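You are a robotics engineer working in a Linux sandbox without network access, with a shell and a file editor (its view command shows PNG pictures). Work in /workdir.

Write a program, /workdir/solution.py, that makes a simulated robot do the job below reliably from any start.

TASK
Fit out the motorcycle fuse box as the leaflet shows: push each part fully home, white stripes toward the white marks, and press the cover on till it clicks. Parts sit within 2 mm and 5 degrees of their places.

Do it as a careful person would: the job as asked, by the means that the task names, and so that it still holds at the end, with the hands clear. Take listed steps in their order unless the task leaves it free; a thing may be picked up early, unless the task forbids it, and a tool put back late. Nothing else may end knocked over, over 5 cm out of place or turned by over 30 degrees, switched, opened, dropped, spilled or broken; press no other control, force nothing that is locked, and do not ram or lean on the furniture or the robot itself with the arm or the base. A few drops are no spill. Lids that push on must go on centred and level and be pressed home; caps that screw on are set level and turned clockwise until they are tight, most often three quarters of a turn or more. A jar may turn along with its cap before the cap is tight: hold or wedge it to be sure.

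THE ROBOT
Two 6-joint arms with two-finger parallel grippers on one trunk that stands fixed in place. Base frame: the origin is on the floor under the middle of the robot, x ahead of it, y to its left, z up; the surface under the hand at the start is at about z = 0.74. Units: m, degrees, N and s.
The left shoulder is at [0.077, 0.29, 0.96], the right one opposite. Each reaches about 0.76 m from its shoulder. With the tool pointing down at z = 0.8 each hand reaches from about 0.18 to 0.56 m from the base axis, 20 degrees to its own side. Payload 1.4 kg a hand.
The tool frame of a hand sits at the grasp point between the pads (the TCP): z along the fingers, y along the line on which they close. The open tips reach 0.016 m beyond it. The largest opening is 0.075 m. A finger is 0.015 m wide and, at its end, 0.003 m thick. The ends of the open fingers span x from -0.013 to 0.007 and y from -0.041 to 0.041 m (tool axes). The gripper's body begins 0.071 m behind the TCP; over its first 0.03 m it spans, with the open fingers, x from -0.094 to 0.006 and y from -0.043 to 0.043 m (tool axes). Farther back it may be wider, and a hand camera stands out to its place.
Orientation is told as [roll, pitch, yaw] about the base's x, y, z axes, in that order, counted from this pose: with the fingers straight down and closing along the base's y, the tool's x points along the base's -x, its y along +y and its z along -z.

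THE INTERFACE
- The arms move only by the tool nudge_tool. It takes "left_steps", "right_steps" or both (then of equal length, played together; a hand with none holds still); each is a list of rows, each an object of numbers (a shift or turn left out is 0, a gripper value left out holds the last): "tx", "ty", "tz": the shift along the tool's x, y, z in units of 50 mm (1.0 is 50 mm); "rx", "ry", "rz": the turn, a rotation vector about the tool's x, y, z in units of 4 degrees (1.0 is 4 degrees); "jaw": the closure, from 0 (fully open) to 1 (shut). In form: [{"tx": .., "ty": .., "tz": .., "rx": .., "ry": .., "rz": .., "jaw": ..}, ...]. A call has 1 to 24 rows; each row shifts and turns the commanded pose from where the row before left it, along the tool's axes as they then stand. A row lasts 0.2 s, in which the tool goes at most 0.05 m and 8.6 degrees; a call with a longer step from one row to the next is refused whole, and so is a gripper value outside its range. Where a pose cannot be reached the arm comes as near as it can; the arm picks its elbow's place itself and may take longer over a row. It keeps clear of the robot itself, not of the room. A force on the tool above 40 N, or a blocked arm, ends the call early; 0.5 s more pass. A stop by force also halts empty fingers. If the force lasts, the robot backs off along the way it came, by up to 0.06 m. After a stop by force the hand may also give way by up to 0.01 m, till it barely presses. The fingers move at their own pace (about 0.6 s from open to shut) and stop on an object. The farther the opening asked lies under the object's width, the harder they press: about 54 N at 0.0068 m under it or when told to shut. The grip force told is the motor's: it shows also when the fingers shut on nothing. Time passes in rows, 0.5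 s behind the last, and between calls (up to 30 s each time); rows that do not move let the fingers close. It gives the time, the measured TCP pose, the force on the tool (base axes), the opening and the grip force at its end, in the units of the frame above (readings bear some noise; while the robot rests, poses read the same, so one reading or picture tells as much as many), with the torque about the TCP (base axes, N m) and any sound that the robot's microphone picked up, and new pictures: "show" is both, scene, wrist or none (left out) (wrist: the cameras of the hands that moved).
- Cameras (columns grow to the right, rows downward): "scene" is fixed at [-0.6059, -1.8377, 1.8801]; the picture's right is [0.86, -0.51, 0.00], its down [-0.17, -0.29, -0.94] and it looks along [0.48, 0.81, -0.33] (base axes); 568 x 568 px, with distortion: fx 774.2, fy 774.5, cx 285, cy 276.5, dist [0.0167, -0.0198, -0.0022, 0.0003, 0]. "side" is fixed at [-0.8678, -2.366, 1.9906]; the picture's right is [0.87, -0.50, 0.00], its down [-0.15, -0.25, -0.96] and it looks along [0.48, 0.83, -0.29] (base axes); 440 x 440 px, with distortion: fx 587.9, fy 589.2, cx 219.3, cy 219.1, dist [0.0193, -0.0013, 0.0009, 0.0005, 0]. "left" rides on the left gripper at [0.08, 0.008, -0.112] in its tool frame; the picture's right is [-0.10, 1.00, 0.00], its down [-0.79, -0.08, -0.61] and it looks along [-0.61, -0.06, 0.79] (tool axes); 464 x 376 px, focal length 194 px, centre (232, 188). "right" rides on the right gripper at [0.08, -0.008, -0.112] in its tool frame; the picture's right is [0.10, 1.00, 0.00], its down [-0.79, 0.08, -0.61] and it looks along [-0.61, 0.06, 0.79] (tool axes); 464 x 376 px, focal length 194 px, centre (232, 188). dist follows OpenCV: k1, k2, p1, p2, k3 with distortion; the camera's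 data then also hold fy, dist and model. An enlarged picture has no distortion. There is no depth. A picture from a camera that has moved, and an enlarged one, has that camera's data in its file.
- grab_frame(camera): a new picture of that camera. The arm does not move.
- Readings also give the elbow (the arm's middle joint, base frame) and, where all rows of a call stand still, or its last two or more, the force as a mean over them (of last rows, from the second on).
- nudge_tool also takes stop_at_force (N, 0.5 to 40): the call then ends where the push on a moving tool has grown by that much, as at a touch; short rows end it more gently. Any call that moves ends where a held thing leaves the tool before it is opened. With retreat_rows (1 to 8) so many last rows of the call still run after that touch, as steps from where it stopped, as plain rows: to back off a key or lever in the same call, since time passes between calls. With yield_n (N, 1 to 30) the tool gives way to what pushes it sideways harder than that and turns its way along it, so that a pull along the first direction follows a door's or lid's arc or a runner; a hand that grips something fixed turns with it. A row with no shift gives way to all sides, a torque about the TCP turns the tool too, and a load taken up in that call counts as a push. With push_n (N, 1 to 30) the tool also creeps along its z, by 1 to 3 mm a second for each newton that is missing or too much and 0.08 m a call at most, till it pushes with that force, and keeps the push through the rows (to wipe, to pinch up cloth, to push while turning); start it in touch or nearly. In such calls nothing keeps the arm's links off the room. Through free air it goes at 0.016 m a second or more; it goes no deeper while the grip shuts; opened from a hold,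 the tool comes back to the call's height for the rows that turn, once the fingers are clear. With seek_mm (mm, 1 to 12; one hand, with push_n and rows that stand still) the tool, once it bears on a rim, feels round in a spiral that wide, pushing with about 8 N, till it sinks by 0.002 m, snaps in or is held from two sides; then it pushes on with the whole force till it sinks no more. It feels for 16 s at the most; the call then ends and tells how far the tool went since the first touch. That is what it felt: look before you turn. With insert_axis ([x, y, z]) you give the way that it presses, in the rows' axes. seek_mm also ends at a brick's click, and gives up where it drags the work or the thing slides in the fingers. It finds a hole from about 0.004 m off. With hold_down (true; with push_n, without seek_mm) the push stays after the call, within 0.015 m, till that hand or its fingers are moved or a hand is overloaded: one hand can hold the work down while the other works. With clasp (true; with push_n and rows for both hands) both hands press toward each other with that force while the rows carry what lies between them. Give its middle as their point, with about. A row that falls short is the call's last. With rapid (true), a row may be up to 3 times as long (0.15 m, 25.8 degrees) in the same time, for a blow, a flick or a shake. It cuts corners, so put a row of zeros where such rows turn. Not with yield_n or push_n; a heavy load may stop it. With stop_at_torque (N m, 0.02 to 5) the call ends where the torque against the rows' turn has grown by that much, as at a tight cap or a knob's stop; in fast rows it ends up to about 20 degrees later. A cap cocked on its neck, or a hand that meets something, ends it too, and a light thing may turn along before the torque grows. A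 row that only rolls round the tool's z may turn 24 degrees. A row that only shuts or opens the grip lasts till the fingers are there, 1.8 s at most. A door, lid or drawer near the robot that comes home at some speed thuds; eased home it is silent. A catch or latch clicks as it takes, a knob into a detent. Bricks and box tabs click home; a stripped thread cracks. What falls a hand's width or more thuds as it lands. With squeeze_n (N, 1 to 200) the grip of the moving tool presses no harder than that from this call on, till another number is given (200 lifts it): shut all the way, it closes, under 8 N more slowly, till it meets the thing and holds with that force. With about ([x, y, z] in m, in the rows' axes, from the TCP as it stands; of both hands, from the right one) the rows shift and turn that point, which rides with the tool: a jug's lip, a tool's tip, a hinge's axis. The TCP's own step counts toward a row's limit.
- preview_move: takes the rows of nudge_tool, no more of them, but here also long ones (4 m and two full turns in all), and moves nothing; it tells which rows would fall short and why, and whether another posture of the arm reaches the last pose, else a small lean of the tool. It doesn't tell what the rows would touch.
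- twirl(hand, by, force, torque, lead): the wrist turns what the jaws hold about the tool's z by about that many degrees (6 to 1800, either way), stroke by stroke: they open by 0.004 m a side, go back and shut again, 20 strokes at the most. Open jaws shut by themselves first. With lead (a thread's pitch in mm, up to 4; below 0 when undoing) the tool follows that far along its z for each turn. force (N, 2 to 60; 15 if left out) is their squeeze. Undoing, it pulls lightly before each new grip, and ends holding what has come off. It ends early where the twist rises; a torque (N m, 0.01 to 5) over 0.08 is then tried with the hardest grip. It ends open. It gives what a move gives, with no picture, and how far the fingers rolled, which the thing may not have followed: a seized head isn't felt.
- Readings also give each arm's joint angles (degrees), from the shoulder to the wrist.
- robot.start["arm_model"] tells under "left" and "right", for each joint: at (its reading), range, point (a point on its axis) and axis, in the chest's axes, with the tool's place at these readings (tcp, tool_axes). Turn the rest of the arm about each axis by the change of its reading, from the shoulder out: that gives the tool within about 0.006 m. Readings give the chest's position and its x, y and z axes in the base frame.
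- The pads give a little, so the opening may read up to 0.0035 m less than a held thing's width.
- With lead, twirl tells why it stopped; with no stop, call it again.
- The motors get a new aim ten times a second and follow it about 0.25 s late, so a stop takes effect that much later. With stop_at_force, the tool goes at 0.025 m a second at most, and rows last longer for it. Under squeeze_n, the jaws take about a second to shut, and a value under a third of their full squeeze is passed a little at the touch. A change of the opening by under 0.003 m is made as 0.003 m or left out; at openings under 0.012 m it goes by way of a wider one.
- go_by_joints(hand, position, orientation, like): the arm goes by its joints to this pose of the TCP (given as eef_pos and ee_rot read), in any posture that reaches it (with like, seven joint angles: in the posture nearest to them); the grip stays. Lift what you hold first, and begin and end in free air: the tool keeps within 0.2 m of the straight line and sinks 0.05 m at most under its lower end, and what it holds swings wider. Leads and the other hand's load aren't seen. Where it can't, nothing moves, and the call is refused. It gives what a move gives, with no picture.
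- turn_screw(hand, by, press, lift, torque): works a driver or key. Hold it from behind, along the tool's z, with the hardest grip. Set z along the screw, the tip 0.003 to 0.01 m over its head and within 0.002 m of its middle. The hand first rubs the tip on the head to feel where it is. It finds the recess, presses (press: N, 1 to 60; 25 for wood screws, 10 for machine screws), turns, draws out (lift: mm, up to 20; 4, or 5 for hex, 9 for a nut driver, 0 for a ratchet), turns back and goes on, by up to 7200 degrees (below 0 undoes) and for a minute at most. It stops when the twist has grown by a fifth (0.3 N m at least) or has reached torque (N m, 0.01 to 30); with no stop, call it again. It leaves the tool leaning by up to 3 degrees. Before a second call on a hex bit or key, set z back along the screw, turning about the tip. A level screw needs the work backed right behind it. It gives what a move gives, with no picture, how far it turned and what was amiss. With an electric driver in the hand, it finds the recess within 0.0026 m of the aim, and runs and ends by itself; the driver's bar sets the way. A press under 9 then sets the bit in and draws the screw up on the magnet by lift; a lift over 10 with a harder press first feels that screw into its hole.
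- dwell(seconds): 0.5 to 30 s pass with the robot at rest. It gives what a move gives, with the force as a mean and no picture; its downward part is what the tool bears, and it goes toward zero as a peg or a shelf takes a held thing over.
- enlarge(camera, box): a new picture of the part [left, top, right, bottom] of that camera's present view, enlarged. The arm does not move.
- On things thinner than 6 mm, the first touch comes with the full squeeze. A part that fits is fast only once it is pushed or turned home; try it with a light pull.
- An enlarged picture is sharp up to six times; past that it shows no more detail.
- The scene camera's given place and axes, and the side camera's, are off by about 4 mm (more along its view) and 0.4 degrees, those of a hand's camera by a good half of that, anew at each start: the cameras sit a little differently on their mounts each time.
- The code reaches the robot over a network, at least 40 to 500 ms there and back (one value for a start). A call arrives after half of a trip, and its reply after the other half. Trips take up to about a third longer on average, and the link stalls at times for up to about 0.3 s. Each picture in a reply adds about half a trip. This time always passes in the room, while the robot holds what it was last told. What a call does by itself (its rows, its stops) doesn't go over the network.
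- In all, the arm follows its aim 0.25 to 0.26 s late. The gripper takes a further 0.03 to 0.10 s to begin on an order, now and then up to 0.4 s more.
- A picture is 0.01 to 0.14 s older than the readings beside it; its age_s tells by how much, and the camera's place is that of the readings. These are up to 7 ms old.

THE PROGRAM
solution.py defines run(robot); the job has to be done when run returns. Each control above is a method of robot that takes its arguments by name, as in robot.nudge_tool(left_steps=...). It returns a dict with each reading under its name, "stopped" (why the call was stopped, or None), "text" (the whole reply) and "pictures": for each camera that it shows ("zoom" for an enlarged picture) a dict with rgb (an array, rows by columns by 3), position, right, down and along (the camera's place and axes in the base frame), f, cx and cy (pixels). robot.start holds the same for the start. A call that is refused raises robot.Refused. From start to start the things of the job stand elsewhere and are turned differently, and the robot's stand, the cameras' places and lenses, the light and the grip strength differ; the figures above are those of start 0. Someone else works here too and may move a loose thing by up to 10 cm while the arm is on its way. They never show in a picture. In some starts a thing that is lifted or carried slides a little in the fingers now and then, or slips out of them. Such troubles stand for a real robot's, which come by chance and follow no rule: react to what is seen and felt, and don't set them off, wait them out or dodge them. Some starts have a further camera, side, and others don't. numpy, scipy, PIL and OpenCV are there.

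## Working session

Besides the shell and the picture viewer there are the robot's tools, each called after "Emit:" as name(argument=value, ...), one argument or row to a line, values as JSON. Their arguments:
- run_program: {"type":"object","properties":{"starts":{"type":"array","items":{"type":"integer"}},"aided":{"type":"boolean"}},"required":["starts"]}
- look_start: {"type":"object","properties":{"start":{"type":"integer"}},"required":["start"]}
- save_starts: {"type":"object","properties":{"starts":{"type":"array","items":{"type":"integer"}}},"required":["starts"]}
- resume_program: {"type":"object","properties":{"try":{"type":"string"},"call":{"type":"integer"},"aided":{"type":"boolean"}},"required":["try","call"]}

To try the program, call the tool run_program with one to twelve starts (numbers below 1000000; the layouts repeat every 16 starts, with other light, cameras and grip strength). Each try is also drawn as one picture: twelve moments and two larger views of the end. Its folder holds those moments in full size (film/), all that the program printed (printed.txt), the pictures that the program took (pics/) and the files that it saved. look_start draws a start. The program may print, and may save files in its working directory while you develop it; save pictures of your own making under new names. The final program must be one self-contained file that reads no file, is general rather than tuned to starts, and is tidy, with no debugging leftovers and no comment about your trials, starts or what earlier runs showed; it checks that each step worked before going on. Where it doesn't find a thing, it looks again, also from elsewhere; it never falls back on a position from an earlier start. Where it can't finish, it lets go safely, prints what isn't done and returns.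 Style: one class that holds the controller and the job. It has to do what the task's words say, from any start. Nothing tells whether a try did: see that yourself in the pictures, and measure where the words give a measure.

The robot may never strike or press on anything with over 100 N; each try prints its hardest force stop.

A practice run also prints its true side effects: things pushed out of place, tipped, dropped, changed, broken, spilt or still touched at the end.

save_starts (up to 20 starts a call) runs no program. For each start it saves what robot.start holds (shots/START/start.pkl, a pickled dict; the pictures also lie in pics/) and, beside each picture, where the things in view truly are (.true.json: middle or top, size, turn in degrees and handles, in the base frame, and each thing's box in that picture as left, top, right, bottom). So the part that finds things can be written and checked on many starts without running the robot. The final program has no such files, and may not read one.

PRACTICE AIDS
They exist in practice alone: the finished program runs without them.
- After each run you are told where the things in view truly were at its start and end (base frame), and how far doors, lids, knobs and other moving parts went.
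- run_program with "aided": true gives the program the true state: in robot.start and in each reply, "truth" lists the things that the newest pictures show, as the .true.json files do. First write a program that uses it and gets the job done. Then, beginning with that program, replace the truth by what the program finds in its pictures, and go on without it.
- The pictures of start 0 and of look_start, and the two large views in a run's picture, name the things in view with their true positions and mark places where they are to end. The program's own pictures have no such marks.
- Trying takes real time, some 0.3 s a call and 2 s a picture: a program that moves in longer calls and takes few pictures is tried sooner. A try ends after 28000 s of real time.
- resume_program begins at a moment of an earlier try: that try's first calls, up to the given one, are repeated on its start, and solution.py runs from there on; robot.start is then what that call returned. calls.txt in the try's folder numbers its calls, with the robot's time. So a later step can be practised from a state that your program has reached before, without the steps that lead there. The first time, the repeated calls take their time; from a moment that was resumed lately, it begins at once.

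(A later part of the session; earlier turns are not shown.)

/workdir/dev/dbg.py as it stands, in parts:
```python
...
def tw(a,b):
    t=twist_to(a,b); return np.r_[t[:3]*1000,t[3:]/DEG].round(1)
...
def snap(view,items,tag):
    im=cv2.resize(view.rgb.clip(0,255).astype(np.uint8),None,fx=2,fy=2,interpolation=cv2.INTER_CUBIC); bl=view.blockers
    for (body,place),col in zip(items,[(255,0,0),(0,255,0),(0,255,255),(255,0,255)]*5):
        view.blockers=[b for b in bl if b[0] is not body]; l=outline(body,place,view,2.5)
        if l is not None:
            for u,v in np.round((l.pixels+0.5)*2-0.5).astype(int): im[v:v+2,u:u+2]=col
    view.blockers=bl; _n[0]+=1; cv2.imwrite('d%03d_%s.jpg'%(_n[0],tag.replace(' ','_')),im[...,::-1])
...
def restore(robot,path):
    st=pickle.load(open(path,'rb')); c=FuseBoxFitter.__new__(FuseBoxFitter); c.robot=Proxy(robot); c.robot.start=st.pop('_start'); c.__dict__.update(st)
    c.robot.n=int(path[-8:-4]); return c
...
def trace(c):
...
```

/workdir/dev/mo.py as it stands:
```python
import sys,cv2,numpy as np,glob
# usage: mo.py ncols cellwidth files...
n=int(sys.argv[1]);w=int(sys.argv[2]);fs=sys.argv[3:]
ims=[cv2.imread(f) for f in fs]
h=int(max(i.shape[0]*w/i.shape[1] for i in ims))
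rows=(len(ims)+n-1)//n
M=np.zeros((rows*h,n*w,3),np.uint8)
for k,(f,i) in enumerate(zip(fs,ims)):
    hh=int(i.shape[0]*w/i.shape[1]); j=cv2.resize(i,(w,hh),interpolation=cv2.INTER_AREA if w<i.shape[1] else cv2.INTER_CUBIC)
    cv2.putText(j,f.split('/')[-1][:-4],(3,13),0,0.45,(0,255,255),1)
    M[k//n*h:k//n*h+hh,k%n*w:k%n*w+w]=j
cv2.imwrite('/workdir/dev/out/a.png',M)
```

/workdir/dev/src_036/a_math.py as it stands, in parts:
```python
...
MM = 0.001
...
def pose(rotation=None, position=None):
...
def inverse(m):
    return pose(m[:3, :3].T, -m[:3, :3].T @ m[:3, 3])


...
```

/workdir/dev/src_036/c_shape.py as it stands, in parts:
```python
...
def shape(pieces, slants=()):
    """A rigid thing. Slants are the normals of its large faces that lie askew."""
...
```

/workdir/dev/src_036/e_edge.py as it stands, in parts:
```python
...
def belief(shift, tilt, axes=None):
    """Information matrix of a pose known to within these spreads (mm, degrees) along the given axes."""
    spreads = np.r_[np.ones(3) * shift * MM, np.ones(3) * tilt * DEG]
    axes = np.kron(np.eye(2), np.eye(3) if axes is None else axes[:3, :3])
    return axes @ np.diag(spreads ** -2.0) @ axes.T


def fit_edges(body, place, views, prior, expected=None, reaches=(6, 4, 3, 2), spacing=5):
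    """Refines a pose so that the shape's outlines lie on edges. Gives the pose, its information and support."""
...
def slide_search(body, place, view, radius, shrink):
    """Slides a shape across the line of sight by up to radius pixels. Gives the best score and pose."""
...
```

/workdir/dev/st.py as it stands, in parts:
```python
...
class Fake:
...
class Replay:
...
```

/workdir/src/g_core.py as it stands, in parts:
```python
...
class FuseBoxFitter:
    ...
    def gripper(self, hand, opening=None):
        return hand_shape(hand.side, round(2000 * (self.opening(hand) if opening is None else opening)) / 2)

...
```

View /workdir/dev/out/a.png

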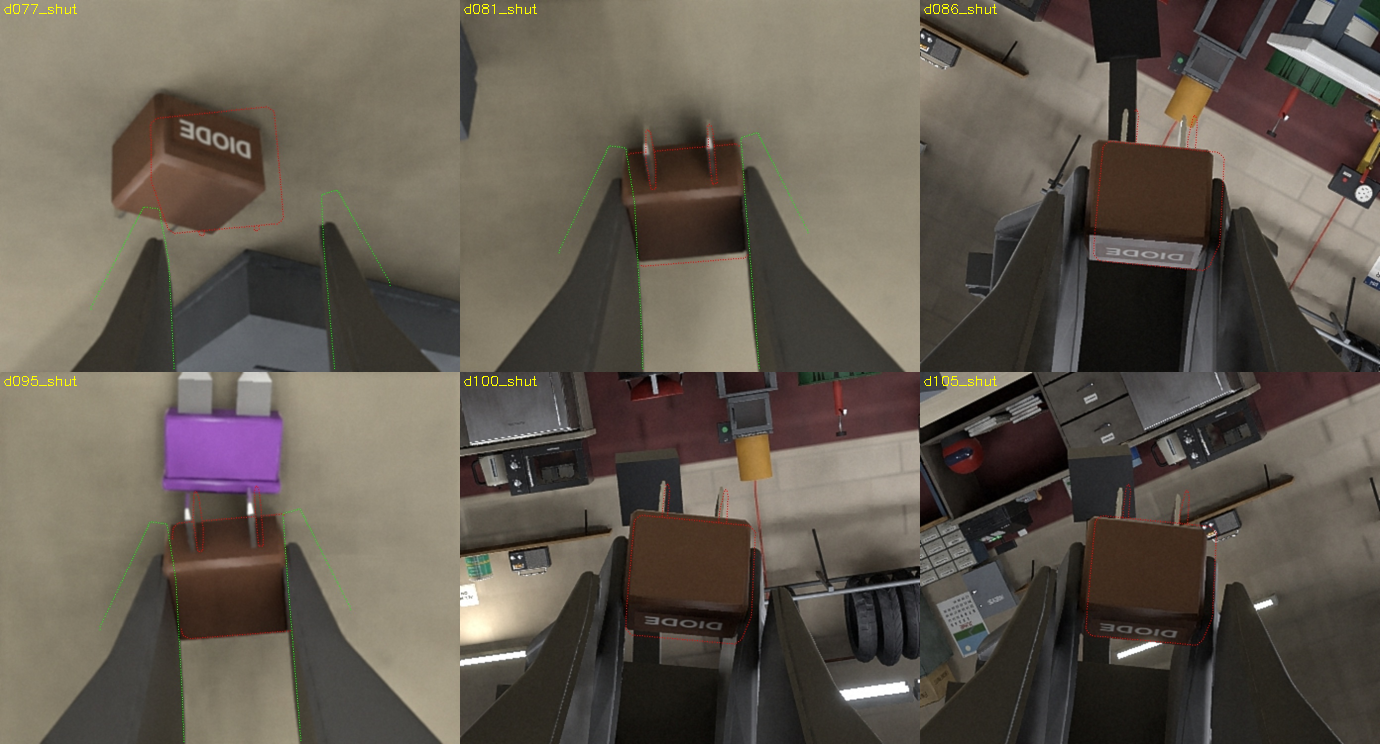

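```bash
cd /workdir && cat > dev/t63.py <<'EOF'
exec(open('/workdir/dev/st.py').read())
ims=[]
for d in sorted(glob.glob('/workdir/runs/03[679]_*')):
    st=sorted(glob.glob(d+'/state_*.pkl'))
    if not st: continue
    c=restore(Fake(),st[0])
    miss=open(d+'/trace.txt').read()
    print(d[-12:],*[tw(h.mount,h.eye) for h in c.hands],'missed',miss.count('missed the part'),'against',miss.count('came up against'))
EOF
OMP_NUM_THREADS=1 python dev/t63.py; cat src/e_edge.py
```

```text
036_start113 [0.4 -0.5 -0.9 0 -0.1 0] [-0.3 -0.6 -0.3 0 0 0] missed 1 against 0
036_start115 [0.5 1.4 1.8 -0.1 0 0] [2.7 0.8 0.1 0 0 -0.1] missed 0 against 0
036_start117 [-0.9 0.7 1 0.1 -0.1 -0.1] [2.6 -3.1 2.1 -0.1 -0.1 0.1] missed 1 against 0
036_start119 [0.1 -0.4 0 0 0 0] [2.4 1.7 3.7 -0.1 -0.1 0] missed 3 against 0
036_start120 [-0.5 -0.3 0.1 0.1 0.1 0] [0.1 -0.1 0 0 0 0] missed 0 against 0
036_start121 [2.6 1.4 -2.2 -0.3 -0.1 0.1] [-1.5 1.3 2.9 0 0 -0.1] missed 0 against 0
036_start122 [2 1.6 -0.3 -0.1 -0.1 0] [-1.1 0.7 0.2 0 -0.1 0] missed 2 against 0
036_start123 [0.9 0.4 0.2 -0.1 -0.1 0.1] [-0.5 -0.8 -0.1 0.1 0.1 0] missed 1 against 0
036_start124 [-0.7 -0.8 4 -0.2 -0.1 0.2] [2.9 1.1 -1.4 0 -0.1 -0.1] missed 2 against 0
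036_start125 [3.6 -1.7 -1.7 -0.2 0 0] [1.3 1.1 1 0 -0.1 0] missed 0 against 0
036_start126 [-2.1 -3 3.8 -0.2 -0.1 0.1] [0.5 1.8 1.6 -0.2 0 0.1] missed 0 against 0
036_start127 [-0.1 2.7 2.4 -0.1 -0.1 0] [0 -0.1 -2.1 0.1 0 -0.1] missed 0 against 0
037_start128 [0 -2 0.5 -0.2 -0.1 0.2] [2.4 -0.6 2.6 -0.1 -0.1 0.1] missed 0 against 0
037_start129 [3.8 -1.1 -0.9 -0.1 0.1 0.1] [-0.6 -1.9 -2.4 0 -0.1 0] missed 0 against 0
037_start130 [2.7 -0.2 -0.9 -0.3 0 0.2] [-0.7 2.7 -0.5 0.1 -0.1 -0.1] missed 0 against 0
037_start131 [1.2 -1.6 -1.2 -0.1 -0.1 0.1] [3.5 1.3 1.2 0 -0.1 0] missed 0 against 0
037_start132 [0.1 0.5 2.5 -0.3 -0.1 0.2] [0.8 1.3 2 0.1 0 0] missed 0 against 0
037_start133 [3.6 3.1 -1.1 0.1 0 -0.1] [1 0.7 1.2 -0.1 -0.2 0.1] missed 1 against 0
037_start134 [-2.7 -1.6 -1.6 -0.1 -0.1 0.1] [0.6 -0.4 -0.2 0.2 -0.1 -0.2] missed 0 against 1
037_start135 [-1.1 -1.6 -1.4 -0.2 -0.1 0.2] [2.5 2.4 -0.3 0 0 0] missed 0 against 1
037_start136 [-1 -0.9 3.2 -0.1 -0.1 0] [2.2 0.1 1.2 0 -0.1 0] missed 1 against 0
037_start137 [0.6 1.2 0.9 0 0 0] [2.4 0.6 -1.2 0 0 -0.1] missed 0 against 1
037_start138 [3.7 0 -1.2 -0.2 -0.1 0.2] [0.6 0.2 -0.6 0 0 0] missed 0 against 1
037_start139 [1.4 -2.9 -1.1 -0.1 0 0.2] [-1.9 -1.2 -2.2 0 -0.1 0] missed 2 against 3
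039_start140 [2.9 2.8 -0.2 0 -0.1 0] [-2.7 -0.3 1.6 0.1 0 -0.1] missed 0 against 0
039_start141 [2.1 0.2 -0.9 -0.3 0 0.1] [1.6 -2.2 1.2 0 -0.1 0] missed 0 against 0
039_start142 [1.1 -1 2.8 0 -0.1 -0.1] [2.9 -0.4 -1.6 0 0 -0.1] missed 0 against 3
039_start143 [-1.6 -0.1 3.5 0 -0.1 0] [2.1 1.3 -0.4 -0.1 0 0.1] missed 0 against 0
039_start144 [2 0.6 -0.1 0 -0.1 0] [4.9 -0.4 -1.5 0 -0.1 0] missed 0 against 1
039_start145 [2.8 1.9 -0.3 0 -0.1 0] [0.8 0.8 0.3 0 0 0] missed 0 against 0
039_start146 [-0.2 1.4 0.4 -0.2 -0.1 0.1] [-0.1 0.9 3 -0.1 -0.1 0] missed 0 against 0
039_start147 [-0.5 0.8 -0.3 0 0 0.1] [2 0.3 2.2 0 -0.1 -0.1] missed 8 against 0
039_start148 [-2.3 -0.2 2.1 0.1 -0.1 -0.2] [0.5 0 0.1 -0.1 0.1 0] missed 2 against 0
039_start149 [1.5 1.1 -3.5 -0.1 0 0] [-1.4 0 1.8 -0.2 -0.1 0.1] missed 0 against 0
039_start150 [3.6 1.8 0.8 -0.2 0 0.1] [0 0.3 -0.2 0 0 0] missed 0 against 0
039_start151 [1.8 0.8 -3.2 0 -0.1 -0.1] [2.3 0.7 -0.8 -0.1 -0.1 0] missed 0 against 0

# ---------------------------------------------------------------- fitting shapes to pictures

CLOSING_IN = (8, 6, 4, 3, 2, 2)     # how many pixels away edges are sought, round by round
FEW_EDGES = 25                      # a shape with no more outline points than this is as good as hidden
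# The rolls about its axis, in degrees, that leave a part's body as it was, and the evidence needed to tell them.
ROLLS = {"relay": ((90, 180, 270), 10), "module": ((180,), 10), "flasher": (range(-72, 73, 8), 4)}


def project(view, points):
    """Pixel places (array indices) and depths of points given in the frame of view.camera."""
    local = (points - view.camera[:3, 3]) @ view.camera[:3, :3]
    depth = np.maximum(local[..., 2], 1e-3)
    return local[..., :2] / depth[..., None] * view.f + view.centre - 0.5, local[..., 2]


def sight(view, pixels):
    """Directions of the rays through pixels."""
    flat = (np.asarray(pixels, float) + 0.5 - view.centre) / view.f
    return unit(np.concatenate([flat, np.ones_like(flat[..., :1])], -1) @ view.camera[:3, :3].T)


def inside(view, pixels, margin=2):
    height, width = view.rgb.shape[:2]
    return ((pixels >= margin) & (pixels <= np.array([width, height]) - 1 - margin)).all(axis=-1)


def sample(image, pixels):
    pixels = pixels.astype(np.float32)
    return cv2.remap(image, pixels[..., 0], pixels[..., 1], cv2.INTER_LINEAR, borderMode=cv2.BORDER_REPLICATE)


def outline(body, place, view, spacing):
    """Points along the visible outlines of a shape's painted pieces, with their outward normals."""
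    eye = apply(inverse(place), view.camera[:3, 3])
    all_pixels, all_depths = project(view, apply(place, body.points))
    starts, ends, owners, first = [], [], [], 0
    for index, part in enumerate(body.pieces):
        own = slice(first, first + len(part.points))
        first = own.stop
        if part.paint and all_depths[own].min() > 0.015:
            hull = own.start + cv2.convexHull(all_pixels[own].astype(np.float32), returnPoints=False)[:, 0]
            starts.append(hull)
            ends.append(np.r_[hull[1:], hull[0]])
            owners.append(np.full(len(hull), index))
    if not starts:
        return None
    starts, ends, owners = map(np.concatenate, (starts, ends, owners))
    along = all_pixels[ends] - all_pixels[starts]
    lengths = np.linalg.norm(along, axis=1)
    counts = np.minimum(np.ceil((lengths - 1.5) / spacing), 80).clip(0).astype(int)
    side = np.repeat(np.arange(len(counts)), counts)
    share = ((np.arange(len(side)) - np.repeat(np.cumsum(counts) - counts, counts) + 0.5) / counts[side])[:, None]
    local = body.points[starts[side]] * (1 - share) + body.points[ends[side]] * share
    normals = unit(along[side][:, ::-1] * [1, -1])
    owners, weights = owners[side], np.minimum(lengths[side] / counts[side] / spacing, 1.0)
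    pixels, depths = project(view, apply(place, local))
    keep = inside(view, pixels)
    if not keep.any():
        return None
    local, normals, owners, weights, pixels, depths = (
        a[keep] for a in (local, normals, owners, weights, pixels, depths))
    paints = np.array([p.paint or "" for p in body.pieces])[owners]
    # An outline shows only where the ray just outside it is free and meets no like-painted piece behind.
    ranges = np.linalg.norm(local - eye, axis=1)[:, None]

    def beside(step):
        return view.camera[:3, 3] + sight(view, pixels + step * normals) * ranges

    enter, leave = ray_spans(body, eye, apply(inverse(place), beside(1)))
    alike = paints[:, None] == np.array([p.paint or "" for p in body.solids])
    keep = ~((enter < leave) & (leave > 0) & (alike | (enter < 1 - 0.8 * MM / ranges))).any(axis=1)
    for step in (-3, 3):
        keep &= ~hidden_by(view.blockers, view.camera[:3, 3], beside(step))
    if not keep.any():
        return None
    return Record(local=local[keep], pixels=pixels[keep], normals=normals[keep], weights=weights[keep],
                  paints=paints[keep], owners=owners[keep])


def edge_strength(paints, step, level):
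    """How well colour steps (inside minus outside) suit the outlines of pieces with these paints."""
    strength = np.zeros(step.shape[:-1], np.float32)
    for paint in set(paints):
        own = paints == paint
        contrast = CONTRAST.get(paint)
        if contrast is None:
            grey = step[own].mean(axis=-1)
            strength[own] = np.sqrt(grey ** 2 + 3 * ((step[own] - grey[..., None]) ** 2).sum(axis=-1))
        else:
            strength[own] = (step[own] @ contrast).max(axis=-1)
    return strength / (level + 25)


def find_edges(view, line, reach):
    """For each outline point, the offset in pixels to the best edge along its normal, and its strength."""
    offsets = np.arange(-reach - 2, reach + 3)
    tangents = line.normals[:, ::-1] * [1, -1]
    track = line.pixels[:, None] + offsets[:, None] * line.normals[:, None]
    colours = sum(sample(view.rgb, track + t * tangents[:, None]) for t in (-1.2, 0, 1.2)) / 3
    step = colours[:, :-2] - colours[:, 2:]
    strength = edge_strength(line.paints, step, colours.mean(axis=(1, 2))[:, None])
    middle = strength[:, 1:-1]
    peak = (middle >= strength[:, :-2]) & (middle > strength[:, 2:]) & (middle > 0)
    merit = np.where(peak, np.sqrt(middle.clip(0, 0.3)) * np.exp(-0.5 * (offsets[2:-2] / (0.8 * reach)) ** 2), 0)
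    rows, best = np.arange(len(merit)), merit.argmax(axis=1)
    left, top, right = (strength[rows, best + k] for k in range(3))
    fine = 0.5 * (left - right) / np.minimum(left - 2 * top + right, -1e-6)
    return offsets[2:-2][best] + fine.clip(-0.5, 0.5), np.where(merit[rows, best] > 0, top, 0)


def pixel_slopes(view, line, place):
    """How far each outline point moves along its normal, in pixels, for a twist of the shape."""
    points = apply(place, line.local)
    local = (points - view.camera[:3, 3]) @ view.camera[:3, :3]
    push = np.c_[line.normals, -(line.normals * local[:, :2]).sum(axis=1) / local[:, 2]] * view.f / local[:, 2:]
    push = push @ view.camera[:3, :3].T
    return np.c_[push, np.cross(points - place[:3, 3], push)]


def belief(shift, tilt, axes=None):
    """Information matrix of a pose known to within these spreads (mm, degrees) along the given axes."""
    spreads = np.r_[np.ones(3) * shift * MM, np.ones(3) * tilt * DEG]
    axes = np.kron(np.eye(2), np.eye(3) if axes is None else axes[:3, :3])
    return axes @ np.diag(spreads ** -2.0) @ axes.T


def fit_edges(body, place, views, prior, expected=None, reaches=(6, 4, 3, 2), spacing=5):
    """Refines a pose so that the shape's outlines lie on edges. Gives the pose, its information and support."""
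    expected = place if expected is None else expected
    result = Record(pose=place, info=prior, support=0.0, count=0.0, by_paint={})
    for reach in reaches:
        slopes, offsets, strengths, weights, paints = [], [], [], [], []
        for view in views:
            line = outline(body, place, view, spacing)
            if line is not None:
                offset, strength = find_edges(view, line, reach)
                slopes.append(pixel_slopes(view, line, place))
                offsets.append(offset)
                strengths.append(strength)
                weights.append(line.weights)
                paints.append(line.paints)
        if not slopes:
            return result
        slopes, offsets, strengths, weights, paints = map(
            np.concatenate, (slopes, offsets, strengths, weights, paints))
        clear = (strengths.clip(0, 0.12) / 0.12) ** 2
        pull, twist = twist_to(place, expected), np.zeros(6)
        for scale in np.geomspace(0.7 * reach, max(0.6, 0.25 * reach), 5):
            trust = weights * clear / (1 + ((offsets - slopes @ twist) / scale) ** 2) ** 2
            info = prior + (slopes.T * trust) @ slopes
            twist = np.linalg.solve(info, slopes.T @ (trust * offsets) + prior @ pull)
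        place = nudged(place, twist)
        hits = weights * np.sqrt(clear) * np.exp(-0.5 * (offsets - slopes @ twist) ** 2)
        result = Record(pose=place, info=info, support=hits.sum() / weights.sum(), count=weights.sum(),
                        by_paint={p: (hits[paints == p].sum(), weights[paints == p].sum()) for p in set(paints)})
    return result


def evidence(fit):
    """Outline that a fit explains counts for it, and outline that it does not find against it."""
    return sum((hits - 0.45 * count) * (0.3 if paint == "can" else 1) for paint, (hits, count) in fit.by_paint.items())


def edge_maps(view, paint, shrink):
    """Strength of this paint's outline at each pixel of the shrunk picture, for eight outward directions."""
    if (paint, shrink) not in view.cache:
        small = cv2.resize(view.rgb, None, fx=1 / shrink, fy=1 / shrink, interpolation=cv2.INTER_AREA)
        small = cv2.GaussianBlur(small, (0, 0), 0.6)
        level = cv2.blur(small.mean(axis=2), (7, 7))
        dx, dy = (cv2.Sobel(small, -1, a, 1 - a, scale=0.25) for a in (1, 0))
        maps = np.array([edge_strength(np.array([paint]), -(np.cos(a) * dx + np.sin(a) * dy)[None], level)[0]
                         for a in np.arange(12) * np.pi / 6])
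        across = np.abs(np.roll(maps, 3, axis=0))
        maps = ((maps - 0.6 * across).clip(0, 0.2) / 0.2).astype(np.float32)
        view.cache[paint, shrink] = np.array([cv2.GaussianBlur(m, (0, 0), 0.8) for m in maps])
    return view.cache[paint, shrink]


def slide_search(body, place, view, radius, shrink):
    """Slides a shape across the line of sight by up to radius pixels. Gives the best score and pose."""
    line = outline(body, place, view, 2.5 * shrink)
    if line is None:
        return 0.0, place
    span = int(np.ceil(radius / shrink))
    cells = np.round((line.pixels + 0.5) / shrink - 0.5).astype(int)
    ways = np.round(np.arctan2(line.normals[:, 1], line.normals[:, 0]) * 6 / np.pi).astype(int) % 12
    total = np.zeros((2 * span + 1, 2 * span + 1), np.float32)
    for paint in set(line.paints):
        if (paint, shrink, span) not in view.cache:
            view.cache[paint, shrink, span] = np.pad(edge_maps(view, paint, shrink),
                                                     ((0, 0), (span, span + 1), (span, span + 1)))
        maps = view.cache[paint, shrink, span]
        for i in np.flatnonzero(line.paints == paint):
            u, v = cells[i]
            total += line.weights[i] * maps[ways[i], v:v + 2 * span + 1, u:u + 2 * span + 1]
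    steps = np.arange(-span, span + 1)
    total *= 1 - 0.1 * (steps[:, None] ** 2 + steps ** 2) / span ** 2
    v, u = np.unravel_index(total.argmax(), total.shape)
    pivot = apply(place, line.local).mean(axis=0)
    pixel = project(view, pivot)[0]
    before, after = sight(view, pixel), sight(view, pixel + shrink * np.array([u - span, v - span]))
    shift = (after - before) * np.linalg.norm(pivot - view.camera[:3, 3])
    return total[v, u] / (line.weights.sum() + 5), shifted(place, shift)


def convincing(part, fit):
    return fit.count > FEW_EDGES and fit.support > (0.45 if part.kind in ("flasher", "cover") else 0.55)


def best_roll(part, fit, view, prior):
    """Refits a part whose body looks the same when rolled, where its stripe and blades show that it is rolled."""
    rolls, margin = ROLLS.get(part.kind, ((), 0))
    fits = [fit_edges(part.shape, fit.pose @ pose(turn(roll * DEG * EZ)), [view], prior, None, CLOSING_IN[1:], 4)
            for roll in rolls]
    return max([fit] + [rolled for rolled in fits if evidence(rolled) > evidence(fit) + margin], key=evidence)
```

```bash
cd /workdir && fs=""; for s in 140 141 142 147 149 150; do n=$(awk '/^## call.*diode/{f=1} f&&/shut at/{print $1; exit}' runs/039_start$s/trace.txt); fs="$fs runs/039_start$s/${n}_shut.jpg"; done; echo $fs; python dev/mo.py 3 460 $fs; ls runs/039_start147/pics | head -5
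```

```text
runs/039_start140/d068_shut.jpg runs/039_start141/d052_shut.jpg runs/039_start142/d054_shut.jpg runs/039_start147/d077_shut.jpg runs/039_start149/d065_shut.jpg runs/039_start150/d097_shut.jpg
000_left.json
000_left.png
000_right.json
000_right.png
000_scene.json
```

View /workdir/dev/out/a.png

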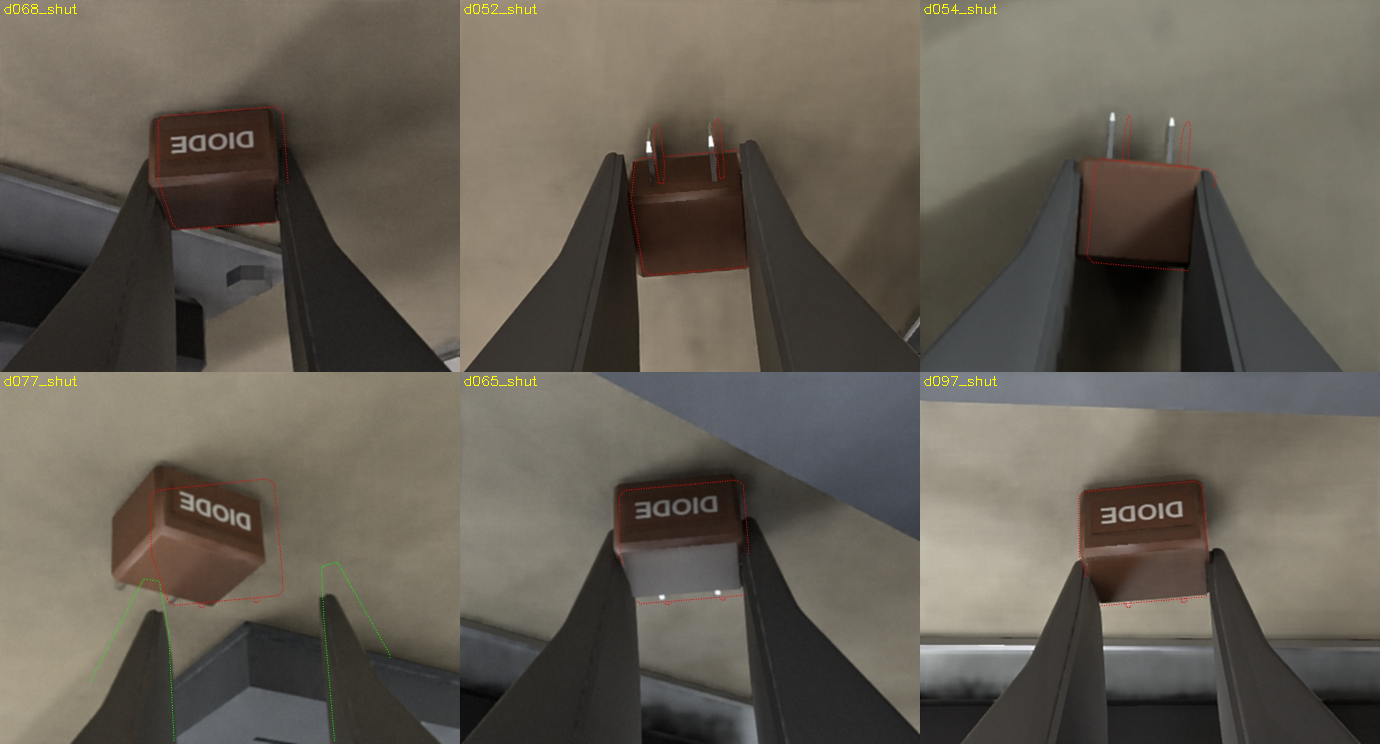

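```bash
cd /workdir && cat > dev/t64.py <<'EOF'
exec(open('/workdir/dev/st.py').read())
import json
os.chdir('/workdir/dev/out'); os.system('rm -f d0*.jpg')
for d in sorted(glob.glob('/workdir/runs/039_*'))+sorted(glob.glob('/workdir/runs/037_*')):
    st=sorted(glob.glob(d+'/state_*.pkl')); c=restore(Fake(),st[0]); R=Replay(d.split('/')[-1],0)
    for h in c.hands:
        n=min(n for n in R.P if R.R[n][1]['camera']==h.name); p=R.R[n][2]['pictures']['zoom']
        m=max([k for k in R.R if k<n and not isinstance(R.R[k][2],str) and 'left_eef_pos' in R.R[k][2]]); op=R.R[m][2][h.name+'_grip_width']
        view=Record(rgb=cv2.imread(R.P[n])[...,::-1].astype(np.float32),f=p['f'],centre=np.array([p['cx'],p['cy']]),camera=h.mount,blockers=[],cache={})
        full=c.gripper(h,op); fingers=shape(full.solids[:6])
        prior=belief(4,0.25)
        found=[slide_search(fingers,pose(None,h.mount[:3,2]*depth*MM),view,36,2) for depth in range(-12,13,3)]
        fit=max((fit_edges(fingers,place,[view],prior,pose(),(5,3,2,2),4) for _,place in sorted(found,key=lambda f:-f[0])[:3]),key=lambda f:f.support)
        eye=inverse(fit.pose)@h.mount
        old=h.mount@inverse(h.eye)
        f0=fit_edges(fingers,old,[view],belief(0.001,0.001),old,(2,),4)
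        print(d[-3:],h.name[0],'old',tw(h.mount,h.eye)[:3],'s%.2f'%f0.support,'new',tw(h.mount,eye)[:3],'s%.2f n%d'%(fit.support,fit.count),'DIFF'*int(np.linalg.norm(tw(h.eye,eye)[:3])>0.7))
        if d[-3:] in('147','140','142'): snap(view,[(fingers,old),(fingers,fit.pose)],d[-3:]+h.name)
EOF
OMP_NUM_THREADS=1 python dev/t64.py; python dev/mo.py 2 690 dev/out/d00[3-6]_1*.jpg
```

```text
140 l old [2.9 2.8 -0.2] s0.98 new [2.9 2.8 -0.2] s0.98 n120 
140 r old [-2.7 -0.3 1.6] s0.95 new [-2.7 -0.3 1.6] s0.95 n125 
141 l old [2.1 0.2 -0.9] s0.98 new [2.1 0.3 -0.9] s0.98 n120 
141 r old [1.6 -2.2 1.2] s0.93 new [1.7 -2.2 1.1] s0.93 n123 
142 l old [1.1 -1 2.8] s0.56 new [4 0.8 -2.1] s0.98 n119 DIFF
142 r old [2.9 -0.4 -1.6] s0.78 new [3.2 -0.4 -2.3] s0.90 n119 DIFF
143 l old [-1.6 -0.1 3.5] s0.93 new [-1.6 -0.1 3.5] s0.93 n127 
143 r old [2.1 1.3 -0.4] s0.93 new [2.2 1.4 -0.6] s0.96 n121 
144 l old [2 0.6 -0.1] s0.98 new [2 0.5 -0.1] s0.98 n121 
144 r old [4.9 -0.4 -1.5] s0.93 new [4.9 -0.4 -1.6] s0.93 n119 
145 l old [2.8 1.9 -0.3] s0.97 new [2.8 1.9 -0.3] s0.97 n121 
145 r old [0.8 0.8 0.3] s0.16 new [2.3 0.9 -2.9] s0.96 n119 DIFF
146 l old [-0.2 1.4 0.4] s0.98 new [-0.2 1.4 0.4] s0.98 n122 
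146 r old [-0.1 0.9 3] s0.92 new [-0.1 0.9 3] s0.92 n125 
147 l old [-0.5 0.8 -0.3] s0.09 new [7.1 1.1 -2.2] s0.98 n119 DIFF
147 r old [2 0.3 2.2] s0.95 new [2 0.3 2.2] s0.95 n123 
148 l old [-2.3 -0.2 2.1] s0.98 new [-2.3 -0.2 2.1] s0.98 n126 
148 r old [0.5 0 0.1] s0.08 new [1.9 2.2 -3] s0.95 n119 DIFF
149 l old [1.5 1.1 -3.5] s0.68 new [1.9 1.5 -4.2] s0.85 n118 DIFF
149 r old [-1.4 0 1.8] s0.89 new [-1.4 0 1.8] s0.89 n125 
150 l old [3.6 1.8 0.8] s0.97 new [3.6 1.9 0.7] s0.96 n122 
150 r old [0 0.3 -0.2] s0.21 new [2.8 -1.1 -1.9] s0.82 n120 DIFF
151 l old [1.8 0.8 -3.2] s0.98 new [1.9 0.8 -3.3] s0.98 n119 
151 r old [2.3 0.7 -0.8] s0.85 new [2.4 0.7 -0.8] s0.85 n121 
128 l old [0 -2 0.5] s0.98 new [0 -2 0.5] s0.98 n123 
128 r old [2.4 -0.6 2.6] s0.90 new [2.4 -0.6 2.6] s0.90 n124 
129 l old [3.8 -1.1 -0.9] s0.98 new [3.9 -1.1 -1] s0.98 n121 
129 r old [-0.6 -1.9 -2.4] s0.93 new [-0.5 -1.8 -2.5] s0.94 n120 
130 l old [2.7 -0.2 -0.9] s0.98 new [2.8 -0.1 -0.8] s0.98 n120 
130 r old [-0.7 2.7 -0.5] s0.95 new [-0.7 2.7 -0.6] s0.95 n122 
131 l old [1.2 -1.6 -1.2] s0.98 new [1.2 -1.5 -1.2] s0.98 n121 
131 r old [3.5 1.3 1.2] s0.91 new [3.5 1.2 1.1] s0.92 n122 
132 l old [0.1 0.5 2.5] s0.99 new [0.1 0.5 2.5] s0.99 n124 
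132 r old [0.8 1.3 2] s0.94 new [0.8 1.3 2] s0.94 n124 
133 l old [3.6 3.1 -1.1] s0.98 new [3.7 3.1 -1.2] s0.98 n120 
133 r old [1 0.7 1.2] s0.91 new [1 0.7 1.1] s0.91 n122 
134 l old [-2.7 -1.6 -1.6] s0.98 new [-2.7 -1.5 -1.6] s0.98 n122 
134 r old [0.6 -0.4 -0.2] s0.94 new [0.7 -0.4 -0.3] s0.94 n122 
135 l old [-1.1 -1.6 -1.4] s0.96 new [-1 -1.6 -1.4] s0.96 n122 
135 r old [2.5 2.4 -0.3] s0.71 new [2.8 2.3 -1.1] s0.85 n121 DIFF
136 l old [-1 -0.9 3.2] s0.98 new [-1 -0.9 3.2] s0.98 n126 
136 r old [2.2 0.1 1.2] s0.88 new [2.3 0.1 1.1] s0.88 n122 
137 l old [0.6 1.2 0.9] s0.98 new [0.6 1.2 0.9] s0.98 n123 
137 r old [2.4 0.6 -1.2] s0.90 new [2.6 0.8 -1.4] s0.93 n120 
138 l old [3.7 0 -1.2] s0.97 new [3.8 0.2 -1.3] s0.97 n120 
138 r old [0.6 0.2 -0.6] s0.29 new [3.5 -0.8 -2.7] s0.85 n119 DIFF
139 l old [1.4 -2.9 -1.1] s0.97 new [1.5 -2.8 -1.3] s0.99 n121 
139 r old [-1.9 -1.2 -2.2] s0.91 new [-1.9 -1.2 -2.3] s0.91 n121 
```

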